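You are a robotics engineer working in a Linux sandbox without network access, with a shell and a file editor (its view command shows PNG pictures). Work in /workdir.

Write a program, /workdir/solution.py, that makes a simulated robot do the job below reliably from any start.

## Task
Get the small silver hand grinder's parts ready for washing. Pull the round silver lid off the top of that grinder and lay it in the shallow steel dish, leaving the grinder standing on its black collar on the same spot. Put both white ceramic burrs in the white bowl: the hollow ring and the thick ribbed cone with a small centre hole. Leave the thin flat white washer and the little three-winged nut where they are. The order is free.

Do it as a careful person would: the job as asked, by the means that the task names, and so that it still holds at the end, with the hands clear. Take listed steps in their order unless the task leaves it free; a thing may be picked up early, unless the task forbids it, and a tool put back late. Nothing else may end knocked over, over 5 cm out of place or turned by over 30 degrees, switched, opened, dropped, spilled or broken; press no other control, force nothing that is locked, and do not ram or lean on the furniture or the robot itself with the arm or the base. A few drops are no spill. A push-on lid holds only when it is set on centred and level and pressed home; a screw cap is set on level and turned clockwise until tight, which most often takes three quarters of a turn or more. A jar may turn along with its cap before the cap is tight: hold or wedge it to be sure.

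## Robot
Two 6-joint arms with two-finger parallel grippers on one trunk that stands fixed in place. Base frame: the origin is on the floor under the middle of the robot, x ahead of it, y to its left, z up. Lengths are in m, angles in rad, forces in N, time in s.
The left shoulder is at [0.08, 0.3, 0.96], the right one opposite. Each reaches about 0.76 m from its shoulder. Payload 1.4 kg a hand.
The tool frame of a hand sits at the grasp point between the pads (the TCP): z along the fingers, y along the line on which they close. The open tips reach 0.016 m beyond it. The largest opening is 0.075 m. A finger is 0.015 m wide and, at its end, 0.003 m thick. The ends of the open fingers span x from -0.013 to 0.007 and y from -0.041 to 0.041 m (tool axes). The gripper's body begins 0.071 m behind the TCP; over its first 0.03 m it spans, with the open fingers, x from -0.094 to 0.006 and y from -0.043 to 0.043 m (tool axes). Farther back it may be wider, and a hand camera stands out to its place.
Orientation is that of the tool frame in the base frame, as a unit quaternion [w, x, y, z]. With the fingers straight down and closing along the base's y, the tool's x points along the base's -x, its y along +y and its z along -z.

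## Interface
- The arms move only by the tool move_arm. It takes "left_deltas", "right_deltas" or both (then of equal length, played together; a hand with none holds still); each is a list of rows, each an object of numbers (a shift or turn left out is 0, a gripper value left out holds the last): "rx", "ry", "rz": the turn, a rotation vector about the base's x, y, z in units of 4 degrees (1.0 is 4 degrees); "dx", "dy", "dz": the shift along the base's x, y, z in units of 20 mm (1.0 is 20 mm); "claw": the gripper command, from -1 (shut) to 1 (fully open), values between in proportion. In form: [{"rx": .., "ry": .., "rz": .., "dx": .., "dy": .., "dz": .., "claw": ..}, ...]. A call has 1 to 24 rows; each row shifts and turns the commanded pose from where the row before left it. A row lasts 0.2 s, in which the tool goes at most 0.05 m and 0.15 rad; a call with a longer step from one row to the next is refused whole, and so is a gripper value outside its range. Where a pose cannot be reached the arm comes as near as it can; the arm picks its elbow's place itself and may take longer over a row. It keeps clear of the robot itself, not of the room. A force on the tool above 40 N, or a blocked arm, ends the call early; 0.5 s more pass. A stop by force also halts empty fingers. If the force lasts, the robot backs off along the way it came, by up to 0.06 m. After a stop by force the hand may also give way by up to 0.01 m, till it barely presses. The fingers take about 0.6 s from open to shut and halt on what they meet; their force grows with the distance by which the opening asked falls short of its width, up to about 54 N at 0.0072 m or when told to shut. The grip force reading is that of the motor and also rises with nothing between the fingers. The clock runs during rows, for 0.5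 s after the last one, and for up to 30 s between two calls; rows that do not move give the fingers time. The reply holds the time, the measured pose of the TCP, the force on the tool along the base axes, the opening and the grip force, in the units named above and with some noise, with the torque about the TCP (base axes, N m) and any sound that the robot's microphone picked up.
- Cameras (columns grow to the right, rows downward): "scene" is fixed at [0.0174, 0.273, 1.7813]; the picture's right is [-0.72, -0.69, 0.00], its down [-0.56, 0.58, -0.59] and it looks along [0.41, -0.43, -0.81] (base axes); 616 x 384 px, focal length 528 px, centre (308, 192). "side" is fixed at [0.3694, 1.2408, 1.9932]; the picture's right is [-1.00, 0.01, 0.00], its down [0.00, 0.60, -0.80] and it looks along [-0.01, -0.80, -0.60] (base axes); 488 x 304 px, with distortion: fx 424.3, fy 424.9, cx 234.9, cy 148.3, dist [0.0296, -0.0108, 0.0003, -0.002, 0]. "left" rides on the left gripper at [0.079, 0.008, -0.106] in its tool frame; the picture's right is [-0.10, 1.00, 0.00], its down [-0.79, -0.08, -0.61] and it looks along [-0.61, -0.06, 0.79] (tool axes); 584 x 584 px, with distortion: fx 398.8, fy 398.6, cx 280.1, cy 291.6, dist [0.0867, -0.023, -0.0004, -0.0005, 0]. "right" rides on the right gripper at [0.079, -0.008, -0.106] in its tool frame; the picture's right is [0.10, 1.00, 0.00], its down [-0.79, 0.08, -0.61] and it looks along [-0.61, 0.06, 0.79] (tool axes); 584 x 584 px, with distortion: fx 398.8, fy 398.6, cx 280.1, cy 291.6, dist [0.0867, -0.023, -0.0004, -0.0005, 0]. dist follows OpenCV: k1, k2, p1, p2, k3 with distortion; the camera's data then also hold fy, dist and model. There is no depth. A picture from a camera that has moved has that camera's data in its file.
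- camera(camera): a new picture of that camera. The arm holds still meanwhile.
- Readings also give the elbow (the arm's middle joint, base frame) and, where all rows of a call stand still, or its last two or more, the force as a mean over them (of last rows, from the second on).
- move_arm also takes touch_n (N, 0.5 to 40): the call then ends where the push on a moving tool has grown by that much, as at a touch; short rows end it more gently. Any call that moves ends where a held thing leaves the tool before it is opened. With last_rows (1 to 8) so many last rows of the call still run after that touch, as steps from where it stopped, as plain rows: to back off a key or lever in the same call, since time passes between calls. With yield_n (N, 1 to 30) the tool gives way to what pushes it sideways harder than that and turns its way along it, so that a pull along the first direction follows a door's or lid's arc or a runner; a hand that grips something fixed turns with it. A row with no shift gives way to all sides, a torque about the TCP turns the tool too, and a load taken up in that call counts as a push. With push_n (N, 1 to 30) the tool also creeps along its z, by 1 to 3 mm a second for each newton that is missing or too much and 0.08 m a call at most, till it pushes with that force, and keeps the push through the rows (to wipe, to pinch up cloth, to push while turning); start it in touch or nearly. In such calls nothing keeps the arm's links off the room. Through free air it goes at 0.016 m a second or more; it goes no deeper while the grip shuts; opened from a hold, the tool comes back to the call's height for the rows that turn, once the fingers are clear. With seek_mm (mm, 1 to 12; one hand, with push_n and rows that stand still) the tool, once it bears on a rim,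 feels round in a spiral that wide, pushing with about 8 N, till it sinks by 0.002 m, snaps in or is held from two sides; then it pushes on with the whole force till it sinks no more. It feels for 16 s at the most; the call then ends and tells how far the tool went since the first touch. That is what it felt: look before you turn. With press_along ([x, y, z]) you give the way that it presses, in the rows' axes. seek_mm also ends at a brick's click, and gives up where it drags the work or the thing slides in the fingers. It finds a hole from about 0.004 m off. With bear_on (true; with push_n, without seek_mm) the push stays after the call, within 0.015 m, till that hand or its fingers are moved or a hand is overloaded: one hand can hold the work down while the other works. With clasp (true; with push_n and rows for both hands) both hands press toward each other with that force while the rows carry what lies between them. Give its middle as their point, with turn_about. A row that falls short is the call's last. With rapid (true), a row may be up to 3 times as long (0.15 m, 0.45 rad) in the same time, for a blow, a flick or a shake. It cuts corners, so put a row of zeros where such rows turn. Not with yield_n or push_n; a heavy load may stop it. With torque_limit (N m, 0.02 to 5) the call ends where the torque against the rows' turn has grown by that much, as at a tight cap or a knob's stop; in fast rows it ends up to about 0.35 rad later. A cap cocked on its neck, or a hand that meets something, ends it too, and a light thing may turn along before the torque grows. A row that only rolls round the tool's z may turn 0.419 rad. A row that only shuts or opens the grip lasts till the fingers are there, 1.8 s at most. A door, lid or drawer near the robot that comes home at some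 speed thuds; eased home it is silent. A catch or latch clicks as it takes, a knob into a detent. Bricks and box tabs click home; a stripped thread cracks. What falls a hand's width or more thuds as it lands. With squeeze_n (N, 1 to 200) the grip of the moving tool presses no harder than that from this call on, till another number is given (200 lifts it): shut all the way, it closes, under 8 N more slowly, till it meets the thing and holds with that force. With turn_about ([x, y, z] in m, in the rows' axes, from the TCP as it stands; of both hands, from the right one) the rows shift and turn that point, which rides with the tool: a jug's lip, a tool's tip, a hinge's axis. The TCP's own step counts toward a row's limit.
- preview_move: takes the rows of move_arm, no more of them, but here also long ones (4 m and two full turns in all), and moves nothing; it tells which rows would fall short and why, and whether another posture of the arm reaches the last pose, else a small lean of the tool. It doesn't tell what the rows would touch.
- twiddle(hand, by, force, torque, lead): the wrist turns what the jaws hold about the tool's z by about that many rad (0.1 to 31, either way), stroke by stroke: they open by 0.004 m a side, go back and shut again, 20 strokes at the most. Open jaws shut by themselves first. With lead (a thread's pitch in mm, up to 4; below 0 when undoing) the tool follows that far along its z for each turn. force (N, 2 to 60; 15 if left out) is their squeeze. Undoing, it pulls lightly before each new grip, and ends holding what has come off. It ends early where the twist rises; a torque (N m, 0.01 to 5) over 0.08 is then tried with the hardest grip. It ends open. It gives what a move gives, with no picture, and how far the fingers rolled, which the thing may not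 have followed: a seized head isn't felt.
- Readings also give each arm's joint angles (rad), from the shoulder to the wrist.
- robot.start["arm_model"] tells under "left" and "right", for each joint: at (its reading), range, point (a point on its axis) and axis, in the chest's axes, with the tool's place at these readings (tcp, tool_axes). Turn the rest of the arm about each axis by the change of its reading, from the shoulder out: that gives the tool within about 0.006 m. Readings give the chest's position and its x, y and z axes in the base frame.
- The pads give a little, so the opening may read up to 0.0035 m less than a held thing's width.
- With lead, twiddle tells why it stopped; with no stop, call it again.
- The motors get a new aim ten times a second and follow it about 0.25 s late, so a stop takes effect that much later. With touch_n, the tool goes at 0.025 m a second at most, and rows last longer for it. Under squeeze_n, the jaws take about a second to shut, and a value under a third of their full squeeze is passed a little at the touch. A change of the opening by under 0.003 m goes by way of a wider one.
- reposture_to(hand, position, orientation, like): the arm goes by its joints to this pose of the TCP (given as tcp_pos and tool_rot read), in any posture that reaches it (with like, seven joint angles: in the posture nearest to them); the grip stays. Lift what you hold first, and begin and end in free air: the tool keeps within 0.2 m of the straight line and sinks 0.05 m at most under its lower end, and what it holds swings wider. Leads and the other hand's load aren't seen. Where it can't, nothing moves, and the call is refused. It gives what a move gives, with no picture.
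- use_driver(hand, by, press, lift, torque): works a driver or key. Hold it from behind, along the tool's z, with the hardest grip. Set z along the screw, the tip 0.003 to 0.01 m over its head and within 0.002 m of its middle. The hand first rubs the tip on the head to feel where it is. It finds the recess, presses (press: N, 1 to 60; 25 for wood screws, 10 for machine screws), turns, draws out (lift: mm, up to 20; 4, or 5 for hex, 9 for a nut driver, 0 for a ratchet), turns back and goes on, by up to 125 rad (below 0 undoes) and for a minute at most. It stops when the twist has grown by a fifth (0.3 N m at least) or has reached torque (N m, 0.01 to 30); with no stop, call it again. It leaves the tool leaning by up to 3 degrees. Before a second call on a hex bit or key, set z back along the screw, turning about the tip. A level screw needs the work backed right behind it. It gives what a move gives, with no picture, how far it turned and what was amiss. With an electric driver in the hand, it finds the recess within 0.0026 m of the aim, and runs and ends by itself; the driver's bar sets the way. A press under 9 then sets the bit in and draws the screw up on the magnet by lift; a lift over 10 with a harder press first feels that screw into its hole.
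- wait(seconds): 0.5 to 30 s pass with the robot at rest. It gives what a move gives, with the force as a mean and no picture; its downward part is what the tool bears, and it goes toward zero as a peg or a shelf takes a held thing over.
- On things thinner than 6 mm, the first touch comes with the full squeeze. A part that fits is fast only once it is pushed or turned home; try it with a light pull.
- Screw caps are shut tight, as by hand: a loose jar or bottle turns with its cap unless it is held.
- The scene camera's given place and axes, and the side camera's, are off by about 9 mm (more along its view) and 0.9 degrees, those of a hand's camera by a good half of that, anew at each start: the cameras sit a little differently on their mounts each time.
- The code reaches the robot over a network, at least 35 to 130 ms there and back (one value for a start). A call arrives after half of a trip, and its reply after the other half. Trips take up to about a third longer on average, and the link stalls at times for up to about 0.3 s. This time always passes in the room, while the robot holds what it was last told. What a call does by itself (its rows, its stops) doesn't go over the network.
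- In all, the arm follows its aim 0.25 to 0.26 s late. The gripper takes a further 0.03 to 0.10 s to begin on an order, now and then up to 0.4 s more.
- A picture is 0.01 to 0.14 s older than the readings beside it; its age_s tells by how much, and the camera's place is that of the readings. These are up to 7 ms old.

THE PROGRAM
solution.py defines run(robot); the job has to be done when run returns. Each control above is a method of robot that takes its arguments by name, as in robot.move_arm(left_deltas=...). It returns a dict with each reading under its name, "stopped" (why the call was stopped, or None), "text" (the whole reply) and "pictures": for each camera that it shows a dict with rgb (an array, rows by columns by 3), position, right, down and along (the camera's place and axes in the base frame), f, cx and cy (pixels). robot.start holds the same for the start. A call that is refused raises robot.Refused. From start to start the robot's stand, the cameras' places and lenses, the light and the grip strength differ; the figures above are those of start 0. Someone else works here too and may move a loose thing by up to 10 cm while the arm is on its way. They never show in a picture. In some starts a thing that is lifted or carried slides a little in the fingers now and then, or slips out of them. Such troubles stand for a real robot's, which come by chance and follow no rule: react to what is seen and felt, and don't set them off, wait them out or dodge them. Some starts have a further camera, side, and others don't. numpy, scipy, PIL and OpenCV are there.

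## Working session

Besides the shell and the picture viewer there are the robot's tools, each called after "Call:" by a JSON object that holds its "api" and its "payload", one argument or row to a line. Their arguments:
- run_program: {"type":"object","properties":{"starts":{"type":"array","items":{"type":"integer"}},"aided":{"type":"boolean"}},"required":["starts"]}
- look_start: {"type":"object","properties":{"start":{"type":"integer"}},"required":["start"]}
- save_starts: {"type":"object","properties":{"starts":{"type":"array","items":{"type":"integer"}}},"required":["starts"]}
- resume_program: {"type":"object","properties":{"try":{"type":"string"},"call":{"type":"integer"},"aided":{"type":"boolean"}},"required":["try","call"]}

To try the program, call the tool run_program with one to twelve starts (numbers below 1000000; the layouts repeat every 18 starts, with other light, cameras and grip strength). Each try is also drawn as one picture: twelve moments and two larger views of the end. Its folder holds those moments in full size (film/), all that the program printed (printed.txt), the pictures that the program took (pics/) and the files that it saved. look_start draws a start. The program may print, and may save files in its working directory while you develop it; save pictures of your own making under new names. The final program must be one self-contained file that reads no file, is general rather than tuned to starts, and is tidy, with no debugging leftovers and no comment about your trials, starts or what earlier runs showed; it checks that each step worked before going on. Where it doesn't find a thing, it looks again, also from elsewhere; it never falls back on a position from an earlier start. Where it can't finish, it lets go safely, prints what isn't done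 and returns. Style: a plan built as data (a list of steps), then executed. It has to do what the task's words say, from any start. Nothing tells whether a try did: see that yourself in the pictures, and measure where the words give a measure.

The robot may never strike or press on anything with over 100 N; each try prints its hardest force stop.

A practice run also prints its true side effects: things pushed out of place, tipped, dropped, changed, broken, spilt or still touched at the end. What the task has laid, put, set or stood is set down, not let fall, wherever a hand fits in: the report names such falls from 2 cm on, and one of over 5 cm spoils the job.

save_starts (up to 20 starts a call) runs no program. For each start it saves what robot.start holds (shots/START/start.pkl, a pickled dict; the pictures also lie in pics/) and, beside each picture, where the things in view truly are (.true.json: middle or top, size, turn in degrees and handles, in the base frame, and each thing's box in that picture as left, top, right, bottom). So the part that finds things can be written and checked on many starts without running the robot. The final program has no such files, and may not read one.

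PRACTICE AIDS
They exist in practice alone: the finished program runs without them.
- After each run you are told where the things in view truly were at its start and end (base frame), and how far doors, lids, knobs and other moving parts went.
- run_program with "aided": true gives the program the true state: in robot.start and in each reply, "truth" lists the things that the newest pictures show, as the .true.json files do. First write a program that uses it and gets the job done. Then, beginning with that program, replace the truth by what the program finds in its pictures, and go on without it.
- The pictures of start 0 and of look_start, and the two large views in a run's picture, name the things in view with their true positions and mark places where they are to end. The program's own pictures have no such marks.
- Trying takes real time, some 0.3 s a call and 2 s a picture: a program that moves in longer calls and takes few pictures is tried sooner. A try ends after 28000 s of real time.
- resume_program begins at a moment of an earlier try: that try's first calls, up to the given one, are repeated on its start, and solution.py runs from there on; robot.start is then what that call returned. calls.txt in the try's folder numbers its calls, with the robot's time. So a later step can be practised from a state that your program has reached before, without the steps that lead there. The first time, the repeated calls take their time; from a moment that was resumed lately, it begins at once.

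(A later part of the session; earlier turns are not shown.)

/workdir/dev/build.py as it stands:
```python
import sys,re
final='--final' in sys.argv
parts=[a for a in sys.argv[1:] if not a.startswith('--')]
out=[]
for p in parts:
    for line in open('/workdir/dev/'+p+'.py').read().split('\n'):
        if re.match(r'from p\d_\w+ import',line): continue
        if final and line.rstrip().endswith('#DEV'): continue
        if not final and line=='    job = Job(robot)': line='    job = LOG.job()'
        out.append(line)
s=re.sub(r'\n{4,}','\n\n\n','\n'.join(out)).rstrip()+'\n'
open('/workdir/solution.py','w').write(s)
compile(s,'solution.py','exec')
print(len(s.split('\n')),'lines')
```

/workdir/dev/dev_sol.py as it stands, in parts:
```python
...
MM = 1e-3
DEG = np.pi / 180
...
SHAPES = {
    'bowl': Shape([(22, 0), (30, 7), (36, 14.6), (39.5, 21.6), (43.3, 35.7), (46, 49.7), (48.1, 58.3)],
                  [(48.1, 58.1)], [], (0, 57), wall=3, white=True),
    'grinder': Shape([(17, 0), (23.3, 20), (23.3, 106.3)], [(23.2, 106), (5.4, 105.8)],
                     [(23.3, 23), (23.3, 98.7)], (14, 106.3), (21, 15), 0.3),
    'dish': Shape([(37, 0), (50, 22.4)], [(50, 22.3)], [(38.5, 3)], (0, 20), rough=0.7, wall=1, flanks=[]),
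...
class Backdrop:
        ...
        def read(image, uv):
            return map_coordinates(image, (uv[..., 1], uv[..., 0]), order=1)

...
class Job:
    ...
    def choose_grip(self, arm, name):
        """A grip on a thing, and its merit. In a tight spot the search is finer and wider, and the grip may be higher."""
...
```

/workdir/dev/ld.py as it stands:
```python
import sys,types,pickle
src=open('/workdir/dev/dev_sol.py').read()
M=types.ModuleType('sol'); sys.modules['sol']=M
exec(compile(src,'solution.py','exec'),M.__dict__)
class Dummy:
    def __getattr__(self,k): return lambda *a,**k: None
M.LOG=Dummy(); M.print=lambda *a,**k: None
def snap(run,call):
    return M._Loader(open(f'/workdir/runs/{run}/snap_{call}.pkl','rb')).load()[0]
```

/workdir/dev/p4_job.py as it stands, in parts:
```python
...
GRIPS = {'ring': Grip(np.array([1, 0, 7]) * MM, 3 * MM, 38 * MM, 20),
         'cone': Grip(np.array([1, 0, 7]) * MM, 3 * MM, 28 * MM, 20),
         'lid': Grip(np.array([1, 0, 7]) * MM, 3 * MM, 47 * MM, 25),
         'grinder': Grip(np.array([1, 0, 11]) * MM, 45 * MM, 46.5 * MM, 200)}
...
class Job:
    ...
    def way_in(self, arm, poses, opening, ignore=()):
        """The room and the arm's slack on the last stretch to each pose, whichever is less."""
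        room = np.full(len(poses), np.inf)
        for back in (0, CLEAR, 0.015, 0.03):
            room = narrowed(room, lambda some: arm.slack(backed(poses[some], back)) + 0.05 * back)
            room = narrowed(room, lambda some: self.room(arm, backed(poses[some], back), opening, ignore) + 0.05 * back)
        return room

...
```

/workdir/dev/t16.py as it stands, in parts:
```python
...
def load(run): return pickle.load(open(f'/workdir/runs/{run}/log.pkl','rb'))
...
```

Call:
{"api": "run_program", "payload": {
  "starts": [201,202,203,204,205,206,207,208,209,210,211,212]
}}

```text
start 201: the program ran to its end; ended at 283 s after 151 calls; force stops 0; side effects: none; picture: runs/053_start201/film.png
truly, at the start (base frame, m): small coffee grinder middle [0.53, -0.07, 0.961], turned 90.0 degrees; small grinder cone burr middle [0.54, 0.05, 0.908], turned 90.0 degrees; white cupping bowl middle [0.43, 0.03, 0.929], turned 90.0 degrees; small grinder ring burr middle [0.5, 0.13, 0.907], turned 90.0 degrees; dark roast jar lid middle [0.4, -0.64, 0.996], turned 90.0 degrees; dark roast jar middle [0.4, -0.64, 0.947], turned 90.0 degrees; small grinder catch cup middle [0.415, -0.296, 0.926], turned 90.0 degrees; plunger middle [0.449, 0.605, 1.023], turned 110.0 degrees; coffee press middle [0.44, 0.63, 0.986], turned 110.0 degrees; light roast jar lid middle [0.44, -0.75, 0.996], turned 90.0 degrees; light roast jar middle [0.44, -0.75, 0.947], turned 90.0 degrees; steel parts dish middle [0.46, -0.19, 0.912], turned 90.0 degrees; small grinder lid middle [0.53, -0.07, 1.0], turned 90.0 degrees
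truly, at the end (base frame, m): small coffee grinder middle [0.532, -0.071, 0.961], turned 90.0 degrees; small grinder cone burr middle [0.428, 0.031, 0.915], turned 76.0 degrees; white cupping bowl middle [0.43, 0.03, 0.929], turned 90.0 degrees; small grinder ring burr middle [0.429, 0.031, 0.914], turned 75.0 degrees; small grinder catch cup middle [0.415, -0.296, 0.926], turned 90.0 degrees; small grinder lid middle [0.46, -0.188, 0.913], turned 7.0 degrees; steel parts dish middle [0.46, -0.19, 0.912], turned 90.0 degrees; plunger middle [0.449, 0.605, 1.023], turned 110.0 degrees; coffee press middle [0.44, 0.63, 0.986], turned 110.0 degrees; dark roast jar lid middle [0.4, -0.64, 0.996], turned 90.0 degrees; small grinder click washer middle [0.675, 0.008, 0.902], turned 105.0 degrees; small grinder crank knob middle [0.748, -0.169, 0.923], turned to -0.0 degrees (shut 0.0, open 360.0)
truly, parts that move: small grinder crank knob turns from 0 (shut) to 360 (open) degrees: -0 at the start, -0 to -0 on the way, -0 at the end; small grinder shaft turns from 0 (shut) to 360 (open) degrees: -0 at the start, -0 to 0.3 on the way, 0.3 at the end; tall grinder crank knob turns from 0 (shut) to 360 (open) degrees: 0 at the start, 0 to 0 on the way, 0 at the end

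start 202: the program ran to its end; ended at 304 s after 178 calls; force stops 0; side effects: none; picture: runs/053_start202/film.png
truly, at the start (base frame, m): small coffee grinder middle [0.63, -0.07, 0.961], turned 90.0 degrees; small grinder cone burr middle [0.64, 0.05, 0.908], turned 90.0 degrees; white cupping bowl middle [0.53, 0.03, 0.929], turned 90.0 degrees; small grinder ring burr middle [0.6, 0.13, 0.907], turned 90.0 degrees; small grinder catch cup middle [0.515, -0.296, 0.926], turned 90.0 degrees; steel parts dish middle [0.56, -0.19, 0.912], turned 90.0 degrees; dark roast jar middle [0.5, -0.64, 0.947], turned 90.0 degrees; coffee press middle [0.54, 0.63, 0.986], turned 110.0 degrees; dark roast jar lid middle [0.5, -0.64, 0.996], turned 90.0 degrees; small grinder lid middle [0.63, -0.07, 1.0], turned 90.0 degrees; plunger middle [0.549, 0.605, 1.023], turned 110.0 degrees
truly, at the end (base frame, m): small coffee grinder middle [0.63, -0.068, 0.961], turned 91.0 degrees; small grinder cone burr middle [0.533, 0.029, 0.915], turned 118.0 degrees; white cupping bowl middle [0.53, 0.03, 0.929], turned 90.0 degrees; small grinder ring burr middle [0.532, 0.03, 0.914], turned 78.0 degrees; small grinder catch cup middle [0.515, -0.296, 0.926], turned 90.0 degrees; small grinder lid middle [0.56, -0.19, 0.913], turned -67.0 degrees; steel parts dish middle [0.56, -0.19, 0.912], turned 90.0 degrees; plunger middle [0.549, 0.605, 1.023], turned 110.0 degrees
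truly, parts that move: small grinder crank knob turns from 0 (shut) to 360 (open) degrees: -0 at the start, -0 to -0 on the way, -0 at the end; small grinder shaft turns from 0 (shut) to 360 (open) degrees: -0 at the start, -0 to 0.1 on the way, 0.1 at the end; tall grinder crank knob turns from 0 (shut) to 360 (open) degrees: 0 at the start, 0 to 0 on the way, 0 at the end

start 203: the program ran to its end; ended at 341 s after 188 calls; force stops 0; side effects: none; picture: runs/053_start203/film.png
truly, at the start (base frame, m): small coffee grinder middle [0.58, -0.07, 0.961], turned 90.0 degrees; small grinder cone burr middle [0.59, 0.05, 0.908], turned 90.0 degrees; white cupping bowl middle [0.48, 0.03, 0.929], turned 90.0 degrees; small grinder ring burr middle [0.55, 0.13, 0.907], turned 90.0 degrees; small grinder catch cup middle [0.465, -0.296, 0.926], turned 90.0 degrees; steel parts dish middle [0.51, -0.19, 0.912], turned 90.0 degrees; small grinder lid middle [0.58, -0.07, 1.0], turned 90.0 degrees; dark roast jar middle [0.45, -0.64, 0.947], turned 90.0 degrees; coffee press middle [0.49, 0.63, 0.986], turned 110.0 degrees; dark roast jar lid middle [0.45, -0.64, 0.996], turned 90.0 degrees; plunger middle [0.499, 0.605, 1.023], turned 110.0 degrees
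truly, at the end (base frame, m): small coffee grinder middle [0.579, -0.068, 0.961], turned 90.0 degrees; small grinder cone burr middle [0.48, 0.029, 0.915], turned 121.0 degrees; white cupping bowl middle [0.48, 0.03, 0.929], turned 90.0 degrees; small grinder ring burr middle [0.48, 0.031, 0.914], turned 77.0 degrees; small grinder catch cup middle [0.465, -0.296, 0.926], turned 90.0 degrees; small grinder lid middle [0.514, -0.188, 0.913], turned -55.0 degrees; steel parts dish middle [0.51, -0.19, 0.912], turned 90.0 degrees; plunger middle [0.499, 0.605, 1.023], turned 110.0 degrees; dark roast jar lid middle [0.45, -0.64, 0.996], turned 90.0 degrees; coffee press middle [0.49, 0.63, 0.986], turned 110.0 degrees
truly, parts that move: small grinder crank knob turns from 0 (shut) to 360 (open) degrees: -0 at the start, -0 to -0 on the way, -0 at the end; small grinder shaft turns from 0 (shut) to 360 (open) degrees: -0 at the start, -0 to 0.1 on the way, 0 at the end; tall grinder crank knob turns from 0 (shut) to 360 (open) degrees: 0 at the start, 0 to 0 on the way, 0 at the end

start 204: the program ran to its end; ended at 277 s after 150 calls; force stops 0; side effects: none; picture: runs/053_start204/film.png
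truly, at the start (base frame, m): small coffee grinder middle [0.53, -0.07, 0.961], turned 90.0 degrees; small grinder cone burr middle [0.54, 0.05, 0.908], turned 90.0 degrees; white cupping bowl middle [0.43, 0.03, 0.929], turned 90.0 degrees; small grinder ring burr middle [0.5, 0.13, 0.907], turned 90.0 degrees; dark roast jar lid middle [0.4, -0.64, 0.996], turned 90.0 degrees; dark roast jar middle [0.4, -0.64, 0.947], turned 90.0 degrees; small grinder catch cup middle [0.415, -0.296, 0.926], turned 90.0 degrees; plunger middle [0.449, 0.605, 1.023], turned 110.0 degrees; coffee press middle [0.44, 0.63, 0.986], turned 110.0 degrees; steel parts dish middle [0.46, -0.19, 0.912], turned 90.0 degrees; small grinder lid middle [0.53, -0.07, 1.0], turned 90.0 degrees
truly, at the end (base frame, m): small coffee grinder middle [0.531, -0.067, 0.961], turned 91.0 degrees; small grinder cone burr middle [0.428, 0.031, 0.915], turned 72.0 degrees; white cupping bowl middle [0.43, 0.03, 0.929], turned 90.0 degrees; small grinder ring burr middle [0.429, 0.03, 0.914], turned 75.0 degrees; small grinder catch cup middle [0.415, -0.296, 0.926], turned 90.0 degrees; small grinder lid middle [0.464, -0.19, 0.913], turned 2.0 degrees; steel parts dish middle [0.46, -0.19, 0.912], turned 90.0 degrees; plunger middle [0.449, 0.605, 1.023], turned 110.0 degrees; dark roast jar lid middle [0.4, -0.64, 0.996], turned 90.0 degrees; coffee press middle [0.44, 0.63, 0.986], turned 110.0 degrees; small grinder crank knob middle [0.748, -0.169, 0.923], turned to -0.0 degrees (shut 0.0, open 360.0)
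truly, parts that move: small grinder crank knob turns from 0 (shut) to 360 (open) degrees: -0 at the start, -0 to -0 on the way, -0 at the end; small grinder shaft turns from 0 (shut) to 360 (open) degrees: -0 at the start, -0.1 to -0 on the way, -0.1 at the end; tall grinder crank knob turns from 0 (shut) to 360 (open) degrees: 0 at the start, 0 to 0 on the way, 0 at the end

start 205: the program ran to its end; ended at 325 s after 188 calls; force stops 0; side effects: none; picture: runs/053_start205/film.png
truly, at the start (base frame, m): small coffee grinder middle [0.63, -0.07, 0.961], turned 90.0 degrees; small grinder cone burr middle [0.64, 0.05, 0.908], turned 90.0 degrees; white cupping bowl middle [0.53, 0.03, 0.929], turned 90.0 degrees; small grinder ring burr middle [0.6, 0.13, 0.907], turned 90.0 degrees; small grinder catch cup middle [0.515, -0.296, 0.926], turned 90.0 degrees; steel parts dish middle [0.56, -0.19, 0.912], turned 90.0 degrees; dark roast jar middle [0.5, -0.64, 0.947], turned 90.0 degrees; coffee press middle [0.54, 0.63, 0.986], turned 110.0 degrees; dark roast jar lid middle [0.5, -0.64, 0.996], turned 90.0 degrees; small grinder lid middle [0.63, -0.07, 1.0], turned 90.0 degrees; plunger middle [0.549, 0.605, 1.023], turned 110.0 degrees
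truly, at the end (base frame, m): small coffee grinder middle [0.631, -0.07, 0.961], turned 91.0 degrees; small grinder cone burr middle [0.532, 0.025, 0.915], turned 120.0 degrees; white cupping bowl middle [0.53, 0.03, 0.929], turned 89.0 degrees; small grinder ring burr middle [0.531, 0.024, 0.914], turned 79.0 degrees; small grinder catch cup middle [0.515, -0.296, 0.926], turned 90.0 degrees; small grinder lid middle [0.563, -0.188, 0.913], turned -55.0 degrees; steel parts dish middle [0.56, -0.19, 0.912], turned 90.0 degrees; plunger middle [0.549, 0.605, 1.023], turned 110.0 degrees; dark roast jar lid middle [0.5, -0.64, 0.996], turned 90.0 degrees
truly, parts that move: small grinder crank knob turns from 0 (shut) to 360 (open) degrees: -0 at the start, -0 to -0 on the way, -0 at the end; small grinder shaft turns from 0 (shut) to 360 (open) degrees: -0 at the start, -0.4 to -0 on the way, -0.2 at the end; tall grinder crank knob turns from 0 (shut) to 360 (open) degrees: 0 at the start, 0 to 0 on the way, 0 at the end

start 206: the program ran to its end; ended at 331 s after 193 calls; force stops 0; side effects: none; picture: runs/053_start206/film.png
truly, at the start (base frame, m): small coffee grinder middle [0.58, -0.07, 0.961], turned 90.0 degrees; small grinder cone burr middle [0.59, 0.05, 0.908], turned 90.0 degrees; white cupping bowl middle [0.48, 0.03, 0.929], turned 90.0 degrees; small grinder ring burr middle [0.55, 0.13, 0.907], turned 90.0 degrees; small grinder catch cup middle [0.465, -0.296, 0.926], turned 90.0 degrees; steel parts dish middle [0.51, -0.19, 0.912], turned 90.0 degrees; dark roast jar middle [0.45, -0.64, 0.947], turned 90.0 degrees; small grinder lid middle [0.58, -0.07, 1.0], turned 90.0 degrees; coffee press middle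 [0.49, 0.63, 0.986], turned 110.0 degrees; dark roast jar lid middle [0.45, -0.64, 0.996], turned 90.0 degrees; plunger middle [0.499, 0.605, 1.023], turned 110.0 degrees
truly, at the end (base frame, m): small coffee grinder middle [0.581, -0.068, 0.961], turned 90.0 degrees; small grinder cone burr middle [0.481, 0.03, 0.916], turned 122.0 degrees; white cupping bowl middle [0.48, 0.03, 0.929], turned 90.0 degrees; small grinder ring burr middle [0.479, 0.03, 0.914], turned 77.0 degrees; small grinder catch cup middle [0.465, -0.296, 0.926], turned 90.0 degrees; small grinder lid middle [0.513, -0.19, 0.913], turned -55.0 degrees; steel parts dish middle [0.51, -0.19, 0.912], turned 90.0 degrees; plunger middle [0.499, 0.605, 1.023], turned 110.0 degrees; coffee press middle [0.49, 0.63, 0.986], turned 110.0 degrees
truly, parts that move: small grinder crank knob turns from 0 (shut) to 360 (open) degrees: -0 at the start, -0 to -0 on the way, -0 at the end; small grinder shaft turns from 0 (shut) to 360 (open) degrees: -0 at the start, -0.2 to 0.1 on the way, -0.2 at the end; tall grinder crank knob turns from 0 (shut) to 360 (open) degrees: 0 at the start, 0 to 0 on the way, 0 at the end

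start 207: the program ran to its end; ended at 309 s after 173 calls; force stops 0; side effects: none; picture: runs/053_start207/film.png
truly, at the start (base frame, m): small coffee grinder middle [0.63, -0.07, 0.961], turned 90.0 degrees; small grinder cone burr middle [0.64, 0.05, 0.908], turned 90.0 degrees; white cupping bowl middle [0.53, 0.03, 0.929], turned 90.0 degrees; small grinder ring burr middle [0.6, 0.13, 0.907], turned 90.0 degrees; small grinder catch cup middle [0.515, -0.296, 0.926], turned 90.0 degrees; steel parts dish middle [0.56, -0.19, 0.912], turned 90.0 degrees; dark roast jar middle [0.5, -0.64, 0.947], turned 90.0 degrees; coffee press middle [0.54, 0.63, 0.986], turned 110.0 degrees; dark roast jar lid middle [0.5, -0.64, 0.996], turned 90.0 degrees; small grinder lid middle [0.63, -0.07, 1.0], turned 90.0 degrees; plunger middle [0.549, 0.605, 1.023], turned 110.0 degrees
truly, at the end (base frame, m): small coffee grinder middle [0.628, -0.071, 0.961], turned 88.0 degrees; small grinder cone burr middle [0.53, 0.03, 0.915], turned 74.0 degrees; white cupping bowl middle [0.53, 0.03, 0.929], turned 90.0 degrees; small grinder ring burr middle [0.531, 0.031, 0.914], turned 77.0 degrees; small grinder catch cup middle [0.515, -0.296, 0.926], turned 90.0 degrees; small grinder lid middle [0.563, -0.19, 0.913], turned -63.0 degrees; steel parts dish middle [0.56, -0.19, 0.912], turned 90.0 degrees; plunger middle [0.549, 0.605, 1.023], turned 110.0 degrees; dark roast jar lid middle [0.5, -0.64, 0.996], turned 90.0 degrees
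truly, parts that move: small grinder crank knob turns from 0 (shut) to 360 (open) degrees: -0 at the start, -0 to -0 on the way, -0 at the end; small grinder shaft turns from 0 (shut) to 360 (open) degrees: -0 at the start, -0 to 0.1 on the way, 0.1 at the end; tall grinder crank knob turns from 0 (shut) to 360 (open) degrees: 0 at the start, 0 to 0 on the way, 0 at the end

start 208: the program ran to its end; ended at 382 s after 198 calls; force stops 0; side effects: none; picture: runs/053_start208/film.png
truly, at the start (base frame, m): small coffee grinder middle [0.58, -0.07, 0.961], turned 90.0 degrees; small grinder cone burr middle [0.59, 0.05, 0.908], turned 90.0 degrees; white cupping bowl middle [0.48, 0.03, 0.929], turned 90.0 degrees; small grinder ring burr middle [0.55, 0.13, 0.907], turned 90.0 degrees; small grinder catch cup middle [0.465, -0.296, 0.926], turned 90.0 degrees; steel parts dish middle [0.51, -0.19, 0.912], turned 90.0 degrees; small grinder lid middle [0.58, -0.07, 1.0], turned 90.0 degrees; dark roast jar middle [0.45, -0.64, 0.947], turned 90.0 degrees; coffee press middle [0.49, 0.63, 0.986], turned 110.0 degrees; dark roast jar lid middle [0.45, -0.64, 0.996], turned 90.0 degrees; plunger middle [0.499, 0.605, 1.023], turned 110.0 degrees
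truly, at the end (base frame, m): small coffee grinder middle [0.582, -0.069, 0.961], turned 90.0 degrees; small grinder cone burr middle [0.479, 0.031, 0.915], turned 134.0 degrees; white cupping bowl middle [0.48, 0.03, 0.929], turned 90.0 degrees; small grinder ring burr middle [0.478, 0.032, 0.914], turned 77.0 degrees; small grinder catch cup middle [0.465, -0.296, 0.926], turned 90.0 degrees; small grinder lid middle [0.504, -0.192, 0.913], turned -56.0 degrees; steel parts dish middle [0.51, -0.19, 0.912], turned 90.0 degrees; plunger middle [0.499, 0.605, 1.023], turned 110.0 degrees; dark roast jar lid middle [0.45, -0.64, 0.996], turned 90.0 degrees; coffee press middle [0.49, 0.63, 0.986], turned 110.0 degrees
truly, parts that move: small grinder crank knob turns from 0 (shut) to 360 (open) degrees: -0 at the start, -0 to -0 on the way, -0 at the end; small grinder shaft turns from 0 (shut) to 360 (open) degrees: -0 at the start, -0.2 to -0 on the way, 0 at the end
Trouble: the cone is not between the fingers.

start 209: the program ran to its end; ended at 324 s after 190 calls; force stops 0; side effects: none; picture: runs/053_start209/film.png
truly, at the start (base frame, m): small coffee grinder middle [0.63, -0.07, 0.961], turned 90.0 degrees; small grinder cone burr middle [0.64, 0.05, 0.908], turned 90.0 degrees; white cupping bowl middle [0.53, 0.03, 0.929], turned 90.0 degrees; small grinder ring burr middle [0.6, 0.13, 0.907], turned 90.0 degrees; small grinder catch cup middle [0.515, -0.296, 0.926], turned 90.0 degrees; steel parts dish middle [0.56, -0.19, 0.912], turned 90.0 degrees; dark roast jar middle [0.5, -0.64, 0.947], turned 90.0 degrees; coffee press middle [0.54, 0.63, 0.986], turned 110.0 degrees; dark roast jar lid middle [0.5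, -0.64, 0.996], turned 90.0 degrees; small grinder lid middle [0.63, -0.07, 1.0], turned 90.0 degrees
truly, at the end (base frame, m): small coffee grinder middle [0.63, -0.071, 0.961], turned 90.0 degrees; small grinder cone burr middle [0.533, 0.028, 0.915], turned 119.0 degrees; white cupping bowl middle [0.53, 0.03, 0.929], turned 89.0 degrees; small grinder ring burr middle [0.532, 0.028, 0.914], turned 77.0 degrees; small grinder catch cup middle [0.515, -0.296, 0.926], turned 90.0 degrees; small grinder lid middle [0.566, -0.19, 0.913], turned -58.0 degrees; steel parts dish middle [0.56, -0.19, 0.912], turned 90.0 degrees; plunger middle [0.549, 0.605, 1.023], turned 110.0 degrees; dark roast jar lid middle [0.5, -0.64, 0.996], turned 90.0 degrees
truly, parts that move: small grinder crank knob turns from 0 (shut) to 360 (open) degrees: -0 at the start, -0 to -0 on the way, -0 at the end; small grinder shaft turns from 0 (shut) to 360 (open) degrees: -0 at the start, -0 to 0.1 on the way, 0.1 at the end; tall grinder crank knob turns from 0 (shut) to 360 (open) degrees: 0 at the start, 0 to 0 on the way, 0 at the end

start 210: the program ran to its end; ended at 318 s after 176 calls; force stops 0; side effects: none; picture: runs/053_start210/film.png
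truly, at the start (base frame, m): small coffee grinder middle [0.58, -0.07, 0.961], turned 90.0 degrees; small grinder cone burr middle [0.59, 0.05, 0.908], turned 90.0 degrees; white cupping bowl middle [0.48, 0.03, 0.929], turned 90.0 degrees; small grinder ring burr middle [0.55, 0.13, 0.907], turned 90.0 degrees; small grinder catch cup middle [0.465, -0.296, 0.926], turned 90.0 degrees; steel parts dish middle [0.51, -0.19, 0.912], turned 90.0 degrees; dark roast jar middle [0.45, -0.64, 0.947], turned 90.0 degrees; small grinder lid middle [0.58, -0.07, 1.0], turned 90.0 degrees; coffee press middle [0.49, 0.63, 0.986], turned 110.0 degrees; dark roast jar lid middle [0.45, -0.64, 0.996], turned 90.0 degrees; plunger middle [0.499, 0.605, 1.023], turned 110.0 degrees
truly, at the end (base frame, m): small coffee grinder middle [0.579, -0.069, 0.961], turned 90.0 degrees; small grinder cone burr middle [0.48, 0.03, 0.915], turned 124.0 degrees; white cupping bowl middle [0.48, 0.03, 0.929], turned 90.0 degrees; small grinder ring burr middle [0.48, 0.031, 0.914], turned 78.0 degrees; small grinder catch cup middle [0.465, -0.296, 0.926], turned 90.0 degrees; small grinder lid middle [0.513, -0.189, 0.913], turned -56.0 degrees; steel parts dish middle [0.51, -0.19, 0.912], turned 90.0 degrees; plunger middle [0.499, 0.605, 1.023], turned 110.0 degrees; coffee press middle [0.49, 0.63, 0.986], turned 110.0 degrees; dark roast jar lid middle [0.45, -0.64, 0.996], turned 90.0 degrees
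truly, parts that move: small grinder crank knob turns from 0 (shut) to 360 (open) degrees: -0 at the start, -0 to -0 on the way, -0 at the end; small grinder shaft turns from 0 (shut) to 360 (open) degrees: -0 at the start, -0 to 0.1 on the way, 0.1 at the end; tall grinder crank knob turns from 0 (shut) to 360 (open) degrees: 0 at the start, 0 to 0 on the way, 0 at the end

start 211: the program ran to its end; ended at 370 s after 189 calls; force stops 0; side effects: none; picture: runs/053_start211/film.png
truly, at the start (base frame, m): small coffee grinder middle [0.63, -0.07, 0.961], turned 90.0 degrees; small grinder cone burr middle [0.64, 0.05, 0.908], turned 90.0 degrees; white cupping bowl middle [0.53, 0.03, 0.929], turned 90.0 degrees; small grinder ring burr middle [0.6, 0.13, 0.907], turned 90.0 degrees; small grinder catch cup middle [0.515, -0.296, 0.926], turned 90.0 degrees; steel parts dish middle [0.56, -0.19, 0.912], turned 90.0 degrees; dark roast jar middle [0.5, -0.64, 0.947], turned 90.0 degrees; coffee press middle [0.54, 0.63, 0.986], turned 110.0 degrees; dark roast jar lid middle [0.5, -0.64, 0.996], turned 90.0 degrees; small grinder lid middle [0.63, -0.07, 1.0], turned 90.0 degrees; plunger middle [0.549, 0.605, 1.023], turned 110.0 degrees
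truly, at the end (base frame, m): small coffee grinder middle [0.628, -0.069, 0.961], turned 90.0 degrees; small grinder cone burr middle [0.531, 0.03, 0.915], turned 78.0 degrees; white cupping bowl middle [0.527, 0.031, 0.929], turned 91.0 degrees; small grinder ring burr middle [0.59, 0.06, 0.907], turned 97.0 degrees; small grinder catch cup middle [0.515, -0.296, 0.926], turned 90.0 degrees; small grinder lid middle [0.562, -0.188, 0.913], turned -56.0 degrees; steel parts dish middle [0.56, -0.19, 0.912], turned 90.0 degrees; plunger middle [0.549, 0.605, 1.023], turned 110.0 degrees; dark roast jar lid middle [0.5, -0.64, 0.996], turned 90.0 degrees
truly, parts that move: small grinder crank knob turns from 0 (shut) to 360 (open) degrees: -0 at the start, -0 to -0 on the way, -0 at the end; small grinder shaft turns from 0 (shut) to 360 (open) degrees: -0 at the start, -1.3 to -0 on the way, -1.3 at the end; tall grinder crank knob turns from 0 (shut) to 360 (open) degrees: 0 at the start, 0 to 0 on the way, 0 at the end
Trouble: the left hand cannot get at the ring.
Trouble: the left hand cannot get at the ring.
Trouble: the left hand cannot get at the ring.
Trouble: the left hand cannot get at the ring.
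Trouble: the left hand cannot get at the ring.
Trouble: the left hand cannot get at the ring.
Not done: put the ring burr in the bowl.

start 212: the program ran to its end; ended at 316 s after 180 calls; force stops 0; side effects: none; picture: runs/053_start212/film.png
truly, at the start (base frame, m): small coffee grinder middle [0.58, -0.07, 0.961], turned 90.0 degrees; small grinder cone burr middle [0.59, 0.05, 0.908], turned 90.0 degrees; white cupping bowl middle [0.48, 0.03, 0.929], turned 90.0 degrees; small grinder ring burr middle [0.55, 0.13, 0.907], turned 90.0 degrees; small grinder catch cup middle [0.465, -0.296, 0.926], turned 90.0 degrees; steel parts dish middle [0.51, -0.19, 0.912], turned 90.0 degrees; dark roast jar middle [0.45, -0.64, 0.947], turned 90.0 degrees; small grinder lid middle [0.58, -0.07, 1.0], turned 90.0 degrees; coffee press middle [0.49, 0.63, 0.986], turned 110.0 degrees; dark roast jar lid middle [0.45, -0.64, 0.996], turned 90.0 degrees; plunger middle [0.499, 0.605, 1.023], turned 110.0 degrees
truly, at the end (base frame, m): small coffee grinder middle [0.581, -0.069, 0.961], turned 90.0 degrees; small grinder cone burr middle [0.478, 0.031, 0.915], turned 120.0 degrees; white cupping bowl middle [0.48, 0.03, 0.929], turned 90.0 degrees; small grinder ring burr middle [0.477, 0.032, 0.914], turned 76.0 degrees; small grinder catch cup middle [0.465, -0.296, 0.926], turned 90.0 degrees; small grinder lid middle [0.512, -0.189, 0.913], turned -60.0 degrees; steel parts dish middle [0.51, -0.19, 0.912], turned 90.0 degrees; plunger middle [0.499, 0.605, 1.023], turned 110.0 degrees; dark roast jar lid middle [0.45, -0.64, 0.996], turned 90.0 degrees; coffee press middle [0.49, 0.63, 0.986], turned 110.0 degrees
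truly, parts that move: small grinder crank knob turns from 0 (shut) to 360 (open) degrees: -0 at the start, -0 to -0 on the way, -0 at the end; small grinder shaft turns from 0 (shut) to 360 (open) degrees: -0 at the start, -0.1 to 0.1 on the way, 0.1 at the end; tall grinder crank knob turns from 0 (shut) to 360 (open) degrees: 0 at the start, 0 to 0 on the way, 0 at the end
```

```bash
cd /workdir/dev; python3 build.py p1_vision p2_world p3_arm p4_job logger >/dev/null; cp ../solution.py dev_sol.py; cp final_053.py ../solution.py; sed -i "s#/workdir/solution.py#/workdir/dev/dev_sol.py#" ld.py; cat > t71.py <<'E'
from ld import *
import numpy as np, time, pickle
job=snap('042_start62',76); W=job.world; MM,DEG=M.MM,M.DEG
name=sys.argv[1]; N=int(sys.argv[2])
base={'grinder':(0.63,-0.07),'cone':(0.64,0.05),'ring':(0.60,0.13),'bowl':(0.53,0.03),'dish':(0.56,-0.19),'cup':(0.515,-0.296),'washer':(0.775,0.008)}
for a in job.arms: a.error=np.zeros(6)
job.inside={'ring':'bowl'} if name=='cone' else {}
rng=np.random.default_rng(0); bad=[]
for dx in (0,-0.05,-0.1):
    for k,v in base.items(): W.x[W.slots[k]]=(v[0]+dx,v[1],0.9)
    p0=W[name].copy(); n=0; f=[]
    while n<(N if dx>-0.07 else N//2):
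        a,r=rng.uniform(0,2*np.pi),rng.uniform(.05,.1); p=p0+[r*np.cos(a),r*np.sin(a),0]
        if min(np.linalg.norm(p-W[k])-M.SHAPES[k].radius-M.SHAPES[name].radius for k in base if k!=name and k not in job.inside)<0.001: continue
        n+=1; W.x[W.slots[name]]=p
        if all(job.choose_grip(arm,name)[0] is None for arm in job.arms):
            ok=False
            if name=='ring':
                job.inside={'cone':'bowl'}; ok=any(job.choose_grip(arm,name)[0] is not None for arm in job.arms); job.inside={}
            if not ok: f.append(p); bad.append((dx,p))
    print(name,dx,len(f),'of',n,' '.join('(%.0f,%.0f)'%(q[0]*1e3,q[1]*1e3) for q in f),flush=True)
pickle.dump(bad,open(f'bad_{name}.pkl','wb'))
E
(OMP_NUM_THREADS=1 timeout 500 python3 t71.py ring 80 > o1.txt & OMP_NUM_THREADS=1 timeout 500 python3 t71.py cone 60 > o2.txt; wait); cat o1.txt o2.txt
```

```text
ring 0 4 of 80 (593,72) (604,55) (604,54) (587,73)
ring -0.05 1 of 80 (540,67)
ring -0.1 0 of 40 
cone 0 30 of 60 (599,2) (677,-38) (633,-8) (690,-8) (601,-22) (588,4) (739,48) (607,-26) (614,-14) (702,23) (719,96) (574,-20) (709,27) (644,-25) (728,7) (733,59) (737,38) (710,-8) (671,-41) (724,72) (601,16) (630,0) (644,-26) (716,33) (687,10) (669,-23) (674,-24) (706,33) (728,74) (708,54)
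cone -0.05 3 of 60 (562,-3) (560,-8) (633,-39)
cone -0.1 0 of 30 
```

View /workdir/runs/053_start211/film.png

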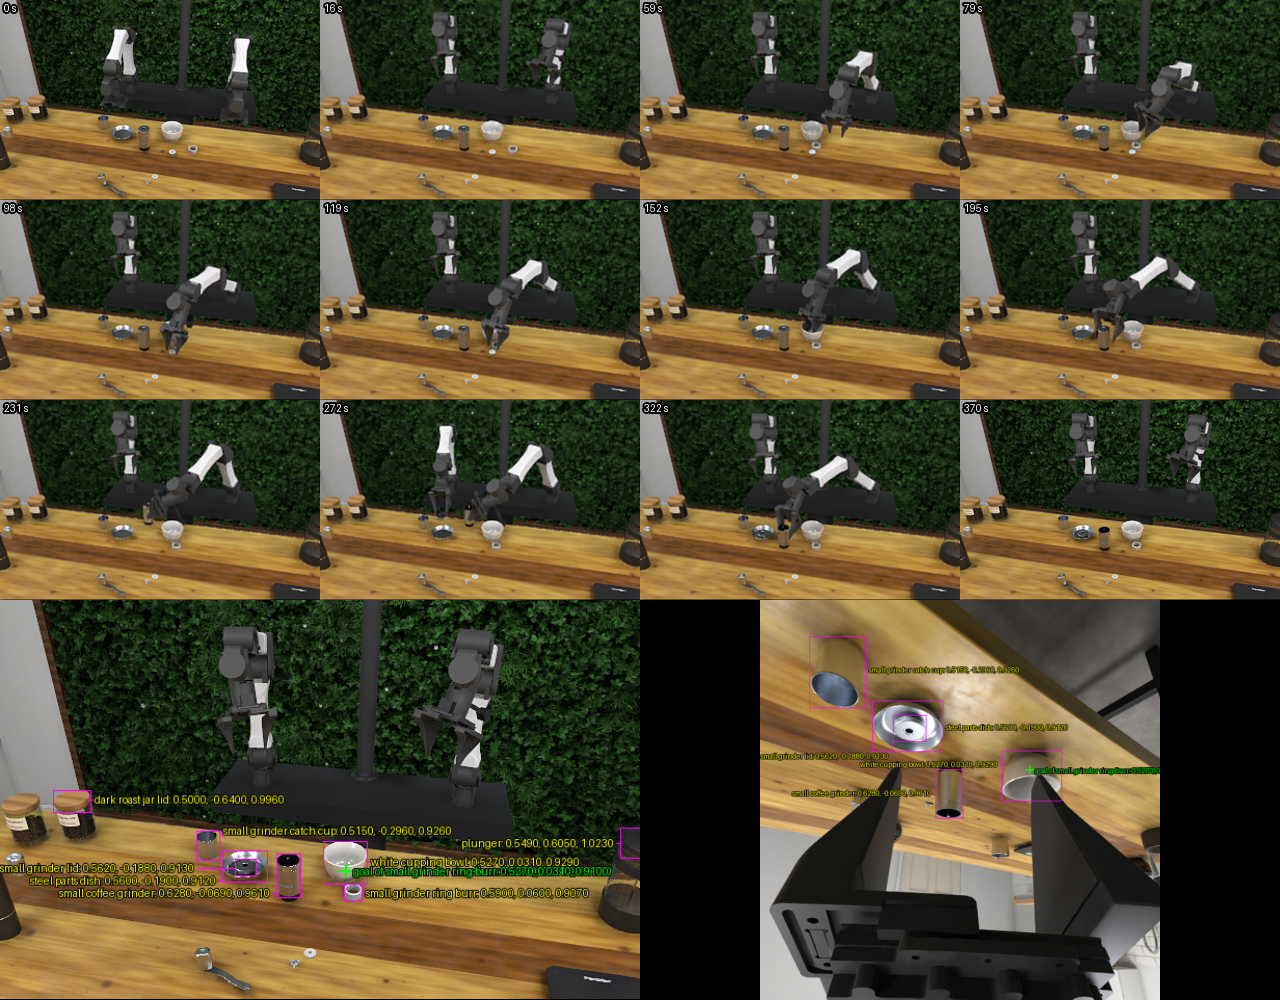

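```bash
cd /workdir/dev; cat > t72.py <<'E'
import glob,pickle,numpy as np,os
seen={}
for d in sorted(glob.glob('/workdir/runs/0[2-5]*_start*')):
    s=d.split('start')[1]
    if s in seen or not os.path.exists(d+'/trace.txt') or 'DROPPED' in open(d+'/trace.txt').read().replace('DROPPED lean',''): continue
    try: L=pickle.load(open(d+'/log.pkl','rb'))
    except Exception: continue
    if L[0][0]!='start' or 'truth' not in L[0][2] or len(L)<60: continue
    first={}; out=''
    for n,kw,r in L:
        for t in r.get('truth',[]):
            k=t['name'][-9:-5] if t['name'].endswith('burr') else None
            if not k: continue
            c=np.array(t['centre'])
            if k not in first: first[k]=c
            elif first[k] is not None and c[2]>0.9115: first[k]=None
            elif first[k] is not None and np.linalg.norm(c-first[k])>0.03:
                out+=' %s(%.0f,%.0f)>(%.0f,%.0f)'%(k,*first[k][:2]*1e3,*c[:2]*1e3); first[k]=None
    seen[s]=out
print(len(seen),'starts;',' ;'.join(sorted(o for o in seen.values() if o)))
E
cat > t73.py <<'E'
from ld import *
import numpy as np, pickle
job=snap('042_start62',76); W=job.world; MM,DEG=M.MM,M.DEG
base={'grinder':(0.63,-0.07),'cone':(0.64,0.05),'ring':(0.60,0.13),'bowl':(0.53,0.03),'dish':(0.56,-0.19),'cup':(0.515,-0.296),'washer':(0.775,0.008)}
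for a in job.arms: a.error=np.zeros(6)
for name in ('ring','cone'):
  job.inside={('cone' if name=='ring' else 'ring'):'bowl'}
  for dx,p in pickle.load(open(f'bad_{name}.pkl','rb'))+[(0,np.array([.59,.06,.9]))]*(name=='ring'):
    if p[0]>0.7: continue
    for k,v in base.items(): W.x[W.slots[k]]=(v[0]+dx,v[1],0.9)
    W.x[W.slots[name]]=p; b=W['bowl'].copy(); row=''
    for a in (135,180,225):
        W.x[W.slots['bowl']]=b+0.035*np.array([np.cos(a*DEG),np.sin(a*DEG),0])
        best=-1
        for arm in job.arms:
            g,m=job.choose_grip(arm,name)
            if g is not None: best=max(best,job.way_in(arm,g[None],M.GRIPS[name].width+M.GAP,[name])[0]*1e3)
        row+='%3.0f'%best
    print(name[0],dx,'(%.0f,%.0f)'%tuple(p[:2]*1e3),row,end=' | ',flush=True)
E
(OMP_NUM_THREADS=1 timeout 550 python3 t72.py > o1.txt & OMP_NUM_THREADS=1 timeout 550 python3 t73.py > o2.txt; wait); cat o1.txt o2.txt
```

```text
64 starts;  cone(590,50)>(575,-5) ; ring(500,130)>(457,94) ; ring(500,130)>(585,135) ; ring(550,130)>(468,122) ; ring(550,130)>(482,123) ; ring(550,130)>(490,145) ; ring(550,130)>(512,92) ; ring(550,130)>(619,112) ; ring(550,130)>(621,134) ; ring(550,130)>(623,92) ; ring(600,130)>(648,107) ; ring(600,130)>(649,164) ; ring(600,130)>(661,153) ; ring(600,130)>(667,148)
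r 0 (593,72)   3 17 19 | r 0 (604,55)   4 16 19 | r 0 (604,54)   4 15 19 | r 0 (587,73)   2 16 20 | r -0.05 (540,67)  13 15 20 | r 0 (590,60)   3 12 17 | c 0 (599,2)   8  5  2 | c 0 (677,-38)  -1 -1 -1 | c 0 (633,-8)  10 11  9 | c 0 (690,-8)  -1 -1 -1 | c 0 (601,-22)   7  5 -1 | c 0 (588,4)  10  5 -1 | c 0 (607,-26)   9  8  3 | c 0 (614,-14)   9  9  2 | c 0 (574,-20)   8  6 -1 | c 0 (644,-25)  -1 -1 -1 | c 0 (671,-41)  -1 -1 -1 | c 0 (601,16)   8  5 10 | c 0 (630,0)  12 12 10 | c 0 (644,-26)  -1 -1 -1 | c 0 (687,10)  -1 -1 -1 | c 0 (669,-23)  -1 -1 -1 | c 0 (674,-24)  -1 -1 -1 | c -0.05 (562,-3)  14 17 13 | c -0.05 (560,-8)  13 16 13 | c -0.05 (633,-39)  -1 -1 -1 | 
```

```bash
cd /workdir; cmp solution.py dev/final_053.py && echo same; wc -l solution.py; python3 -c "import ast;ast.parse(open('solution.py').read());print('ok')"; grep -n "open(\|pickle\|truth\|imwrite\|np.load\|np.save" solution.py; ls
```

```text
same
1548 solution.py
ok
dev
pics
runs
shots
solution.py
start0
```

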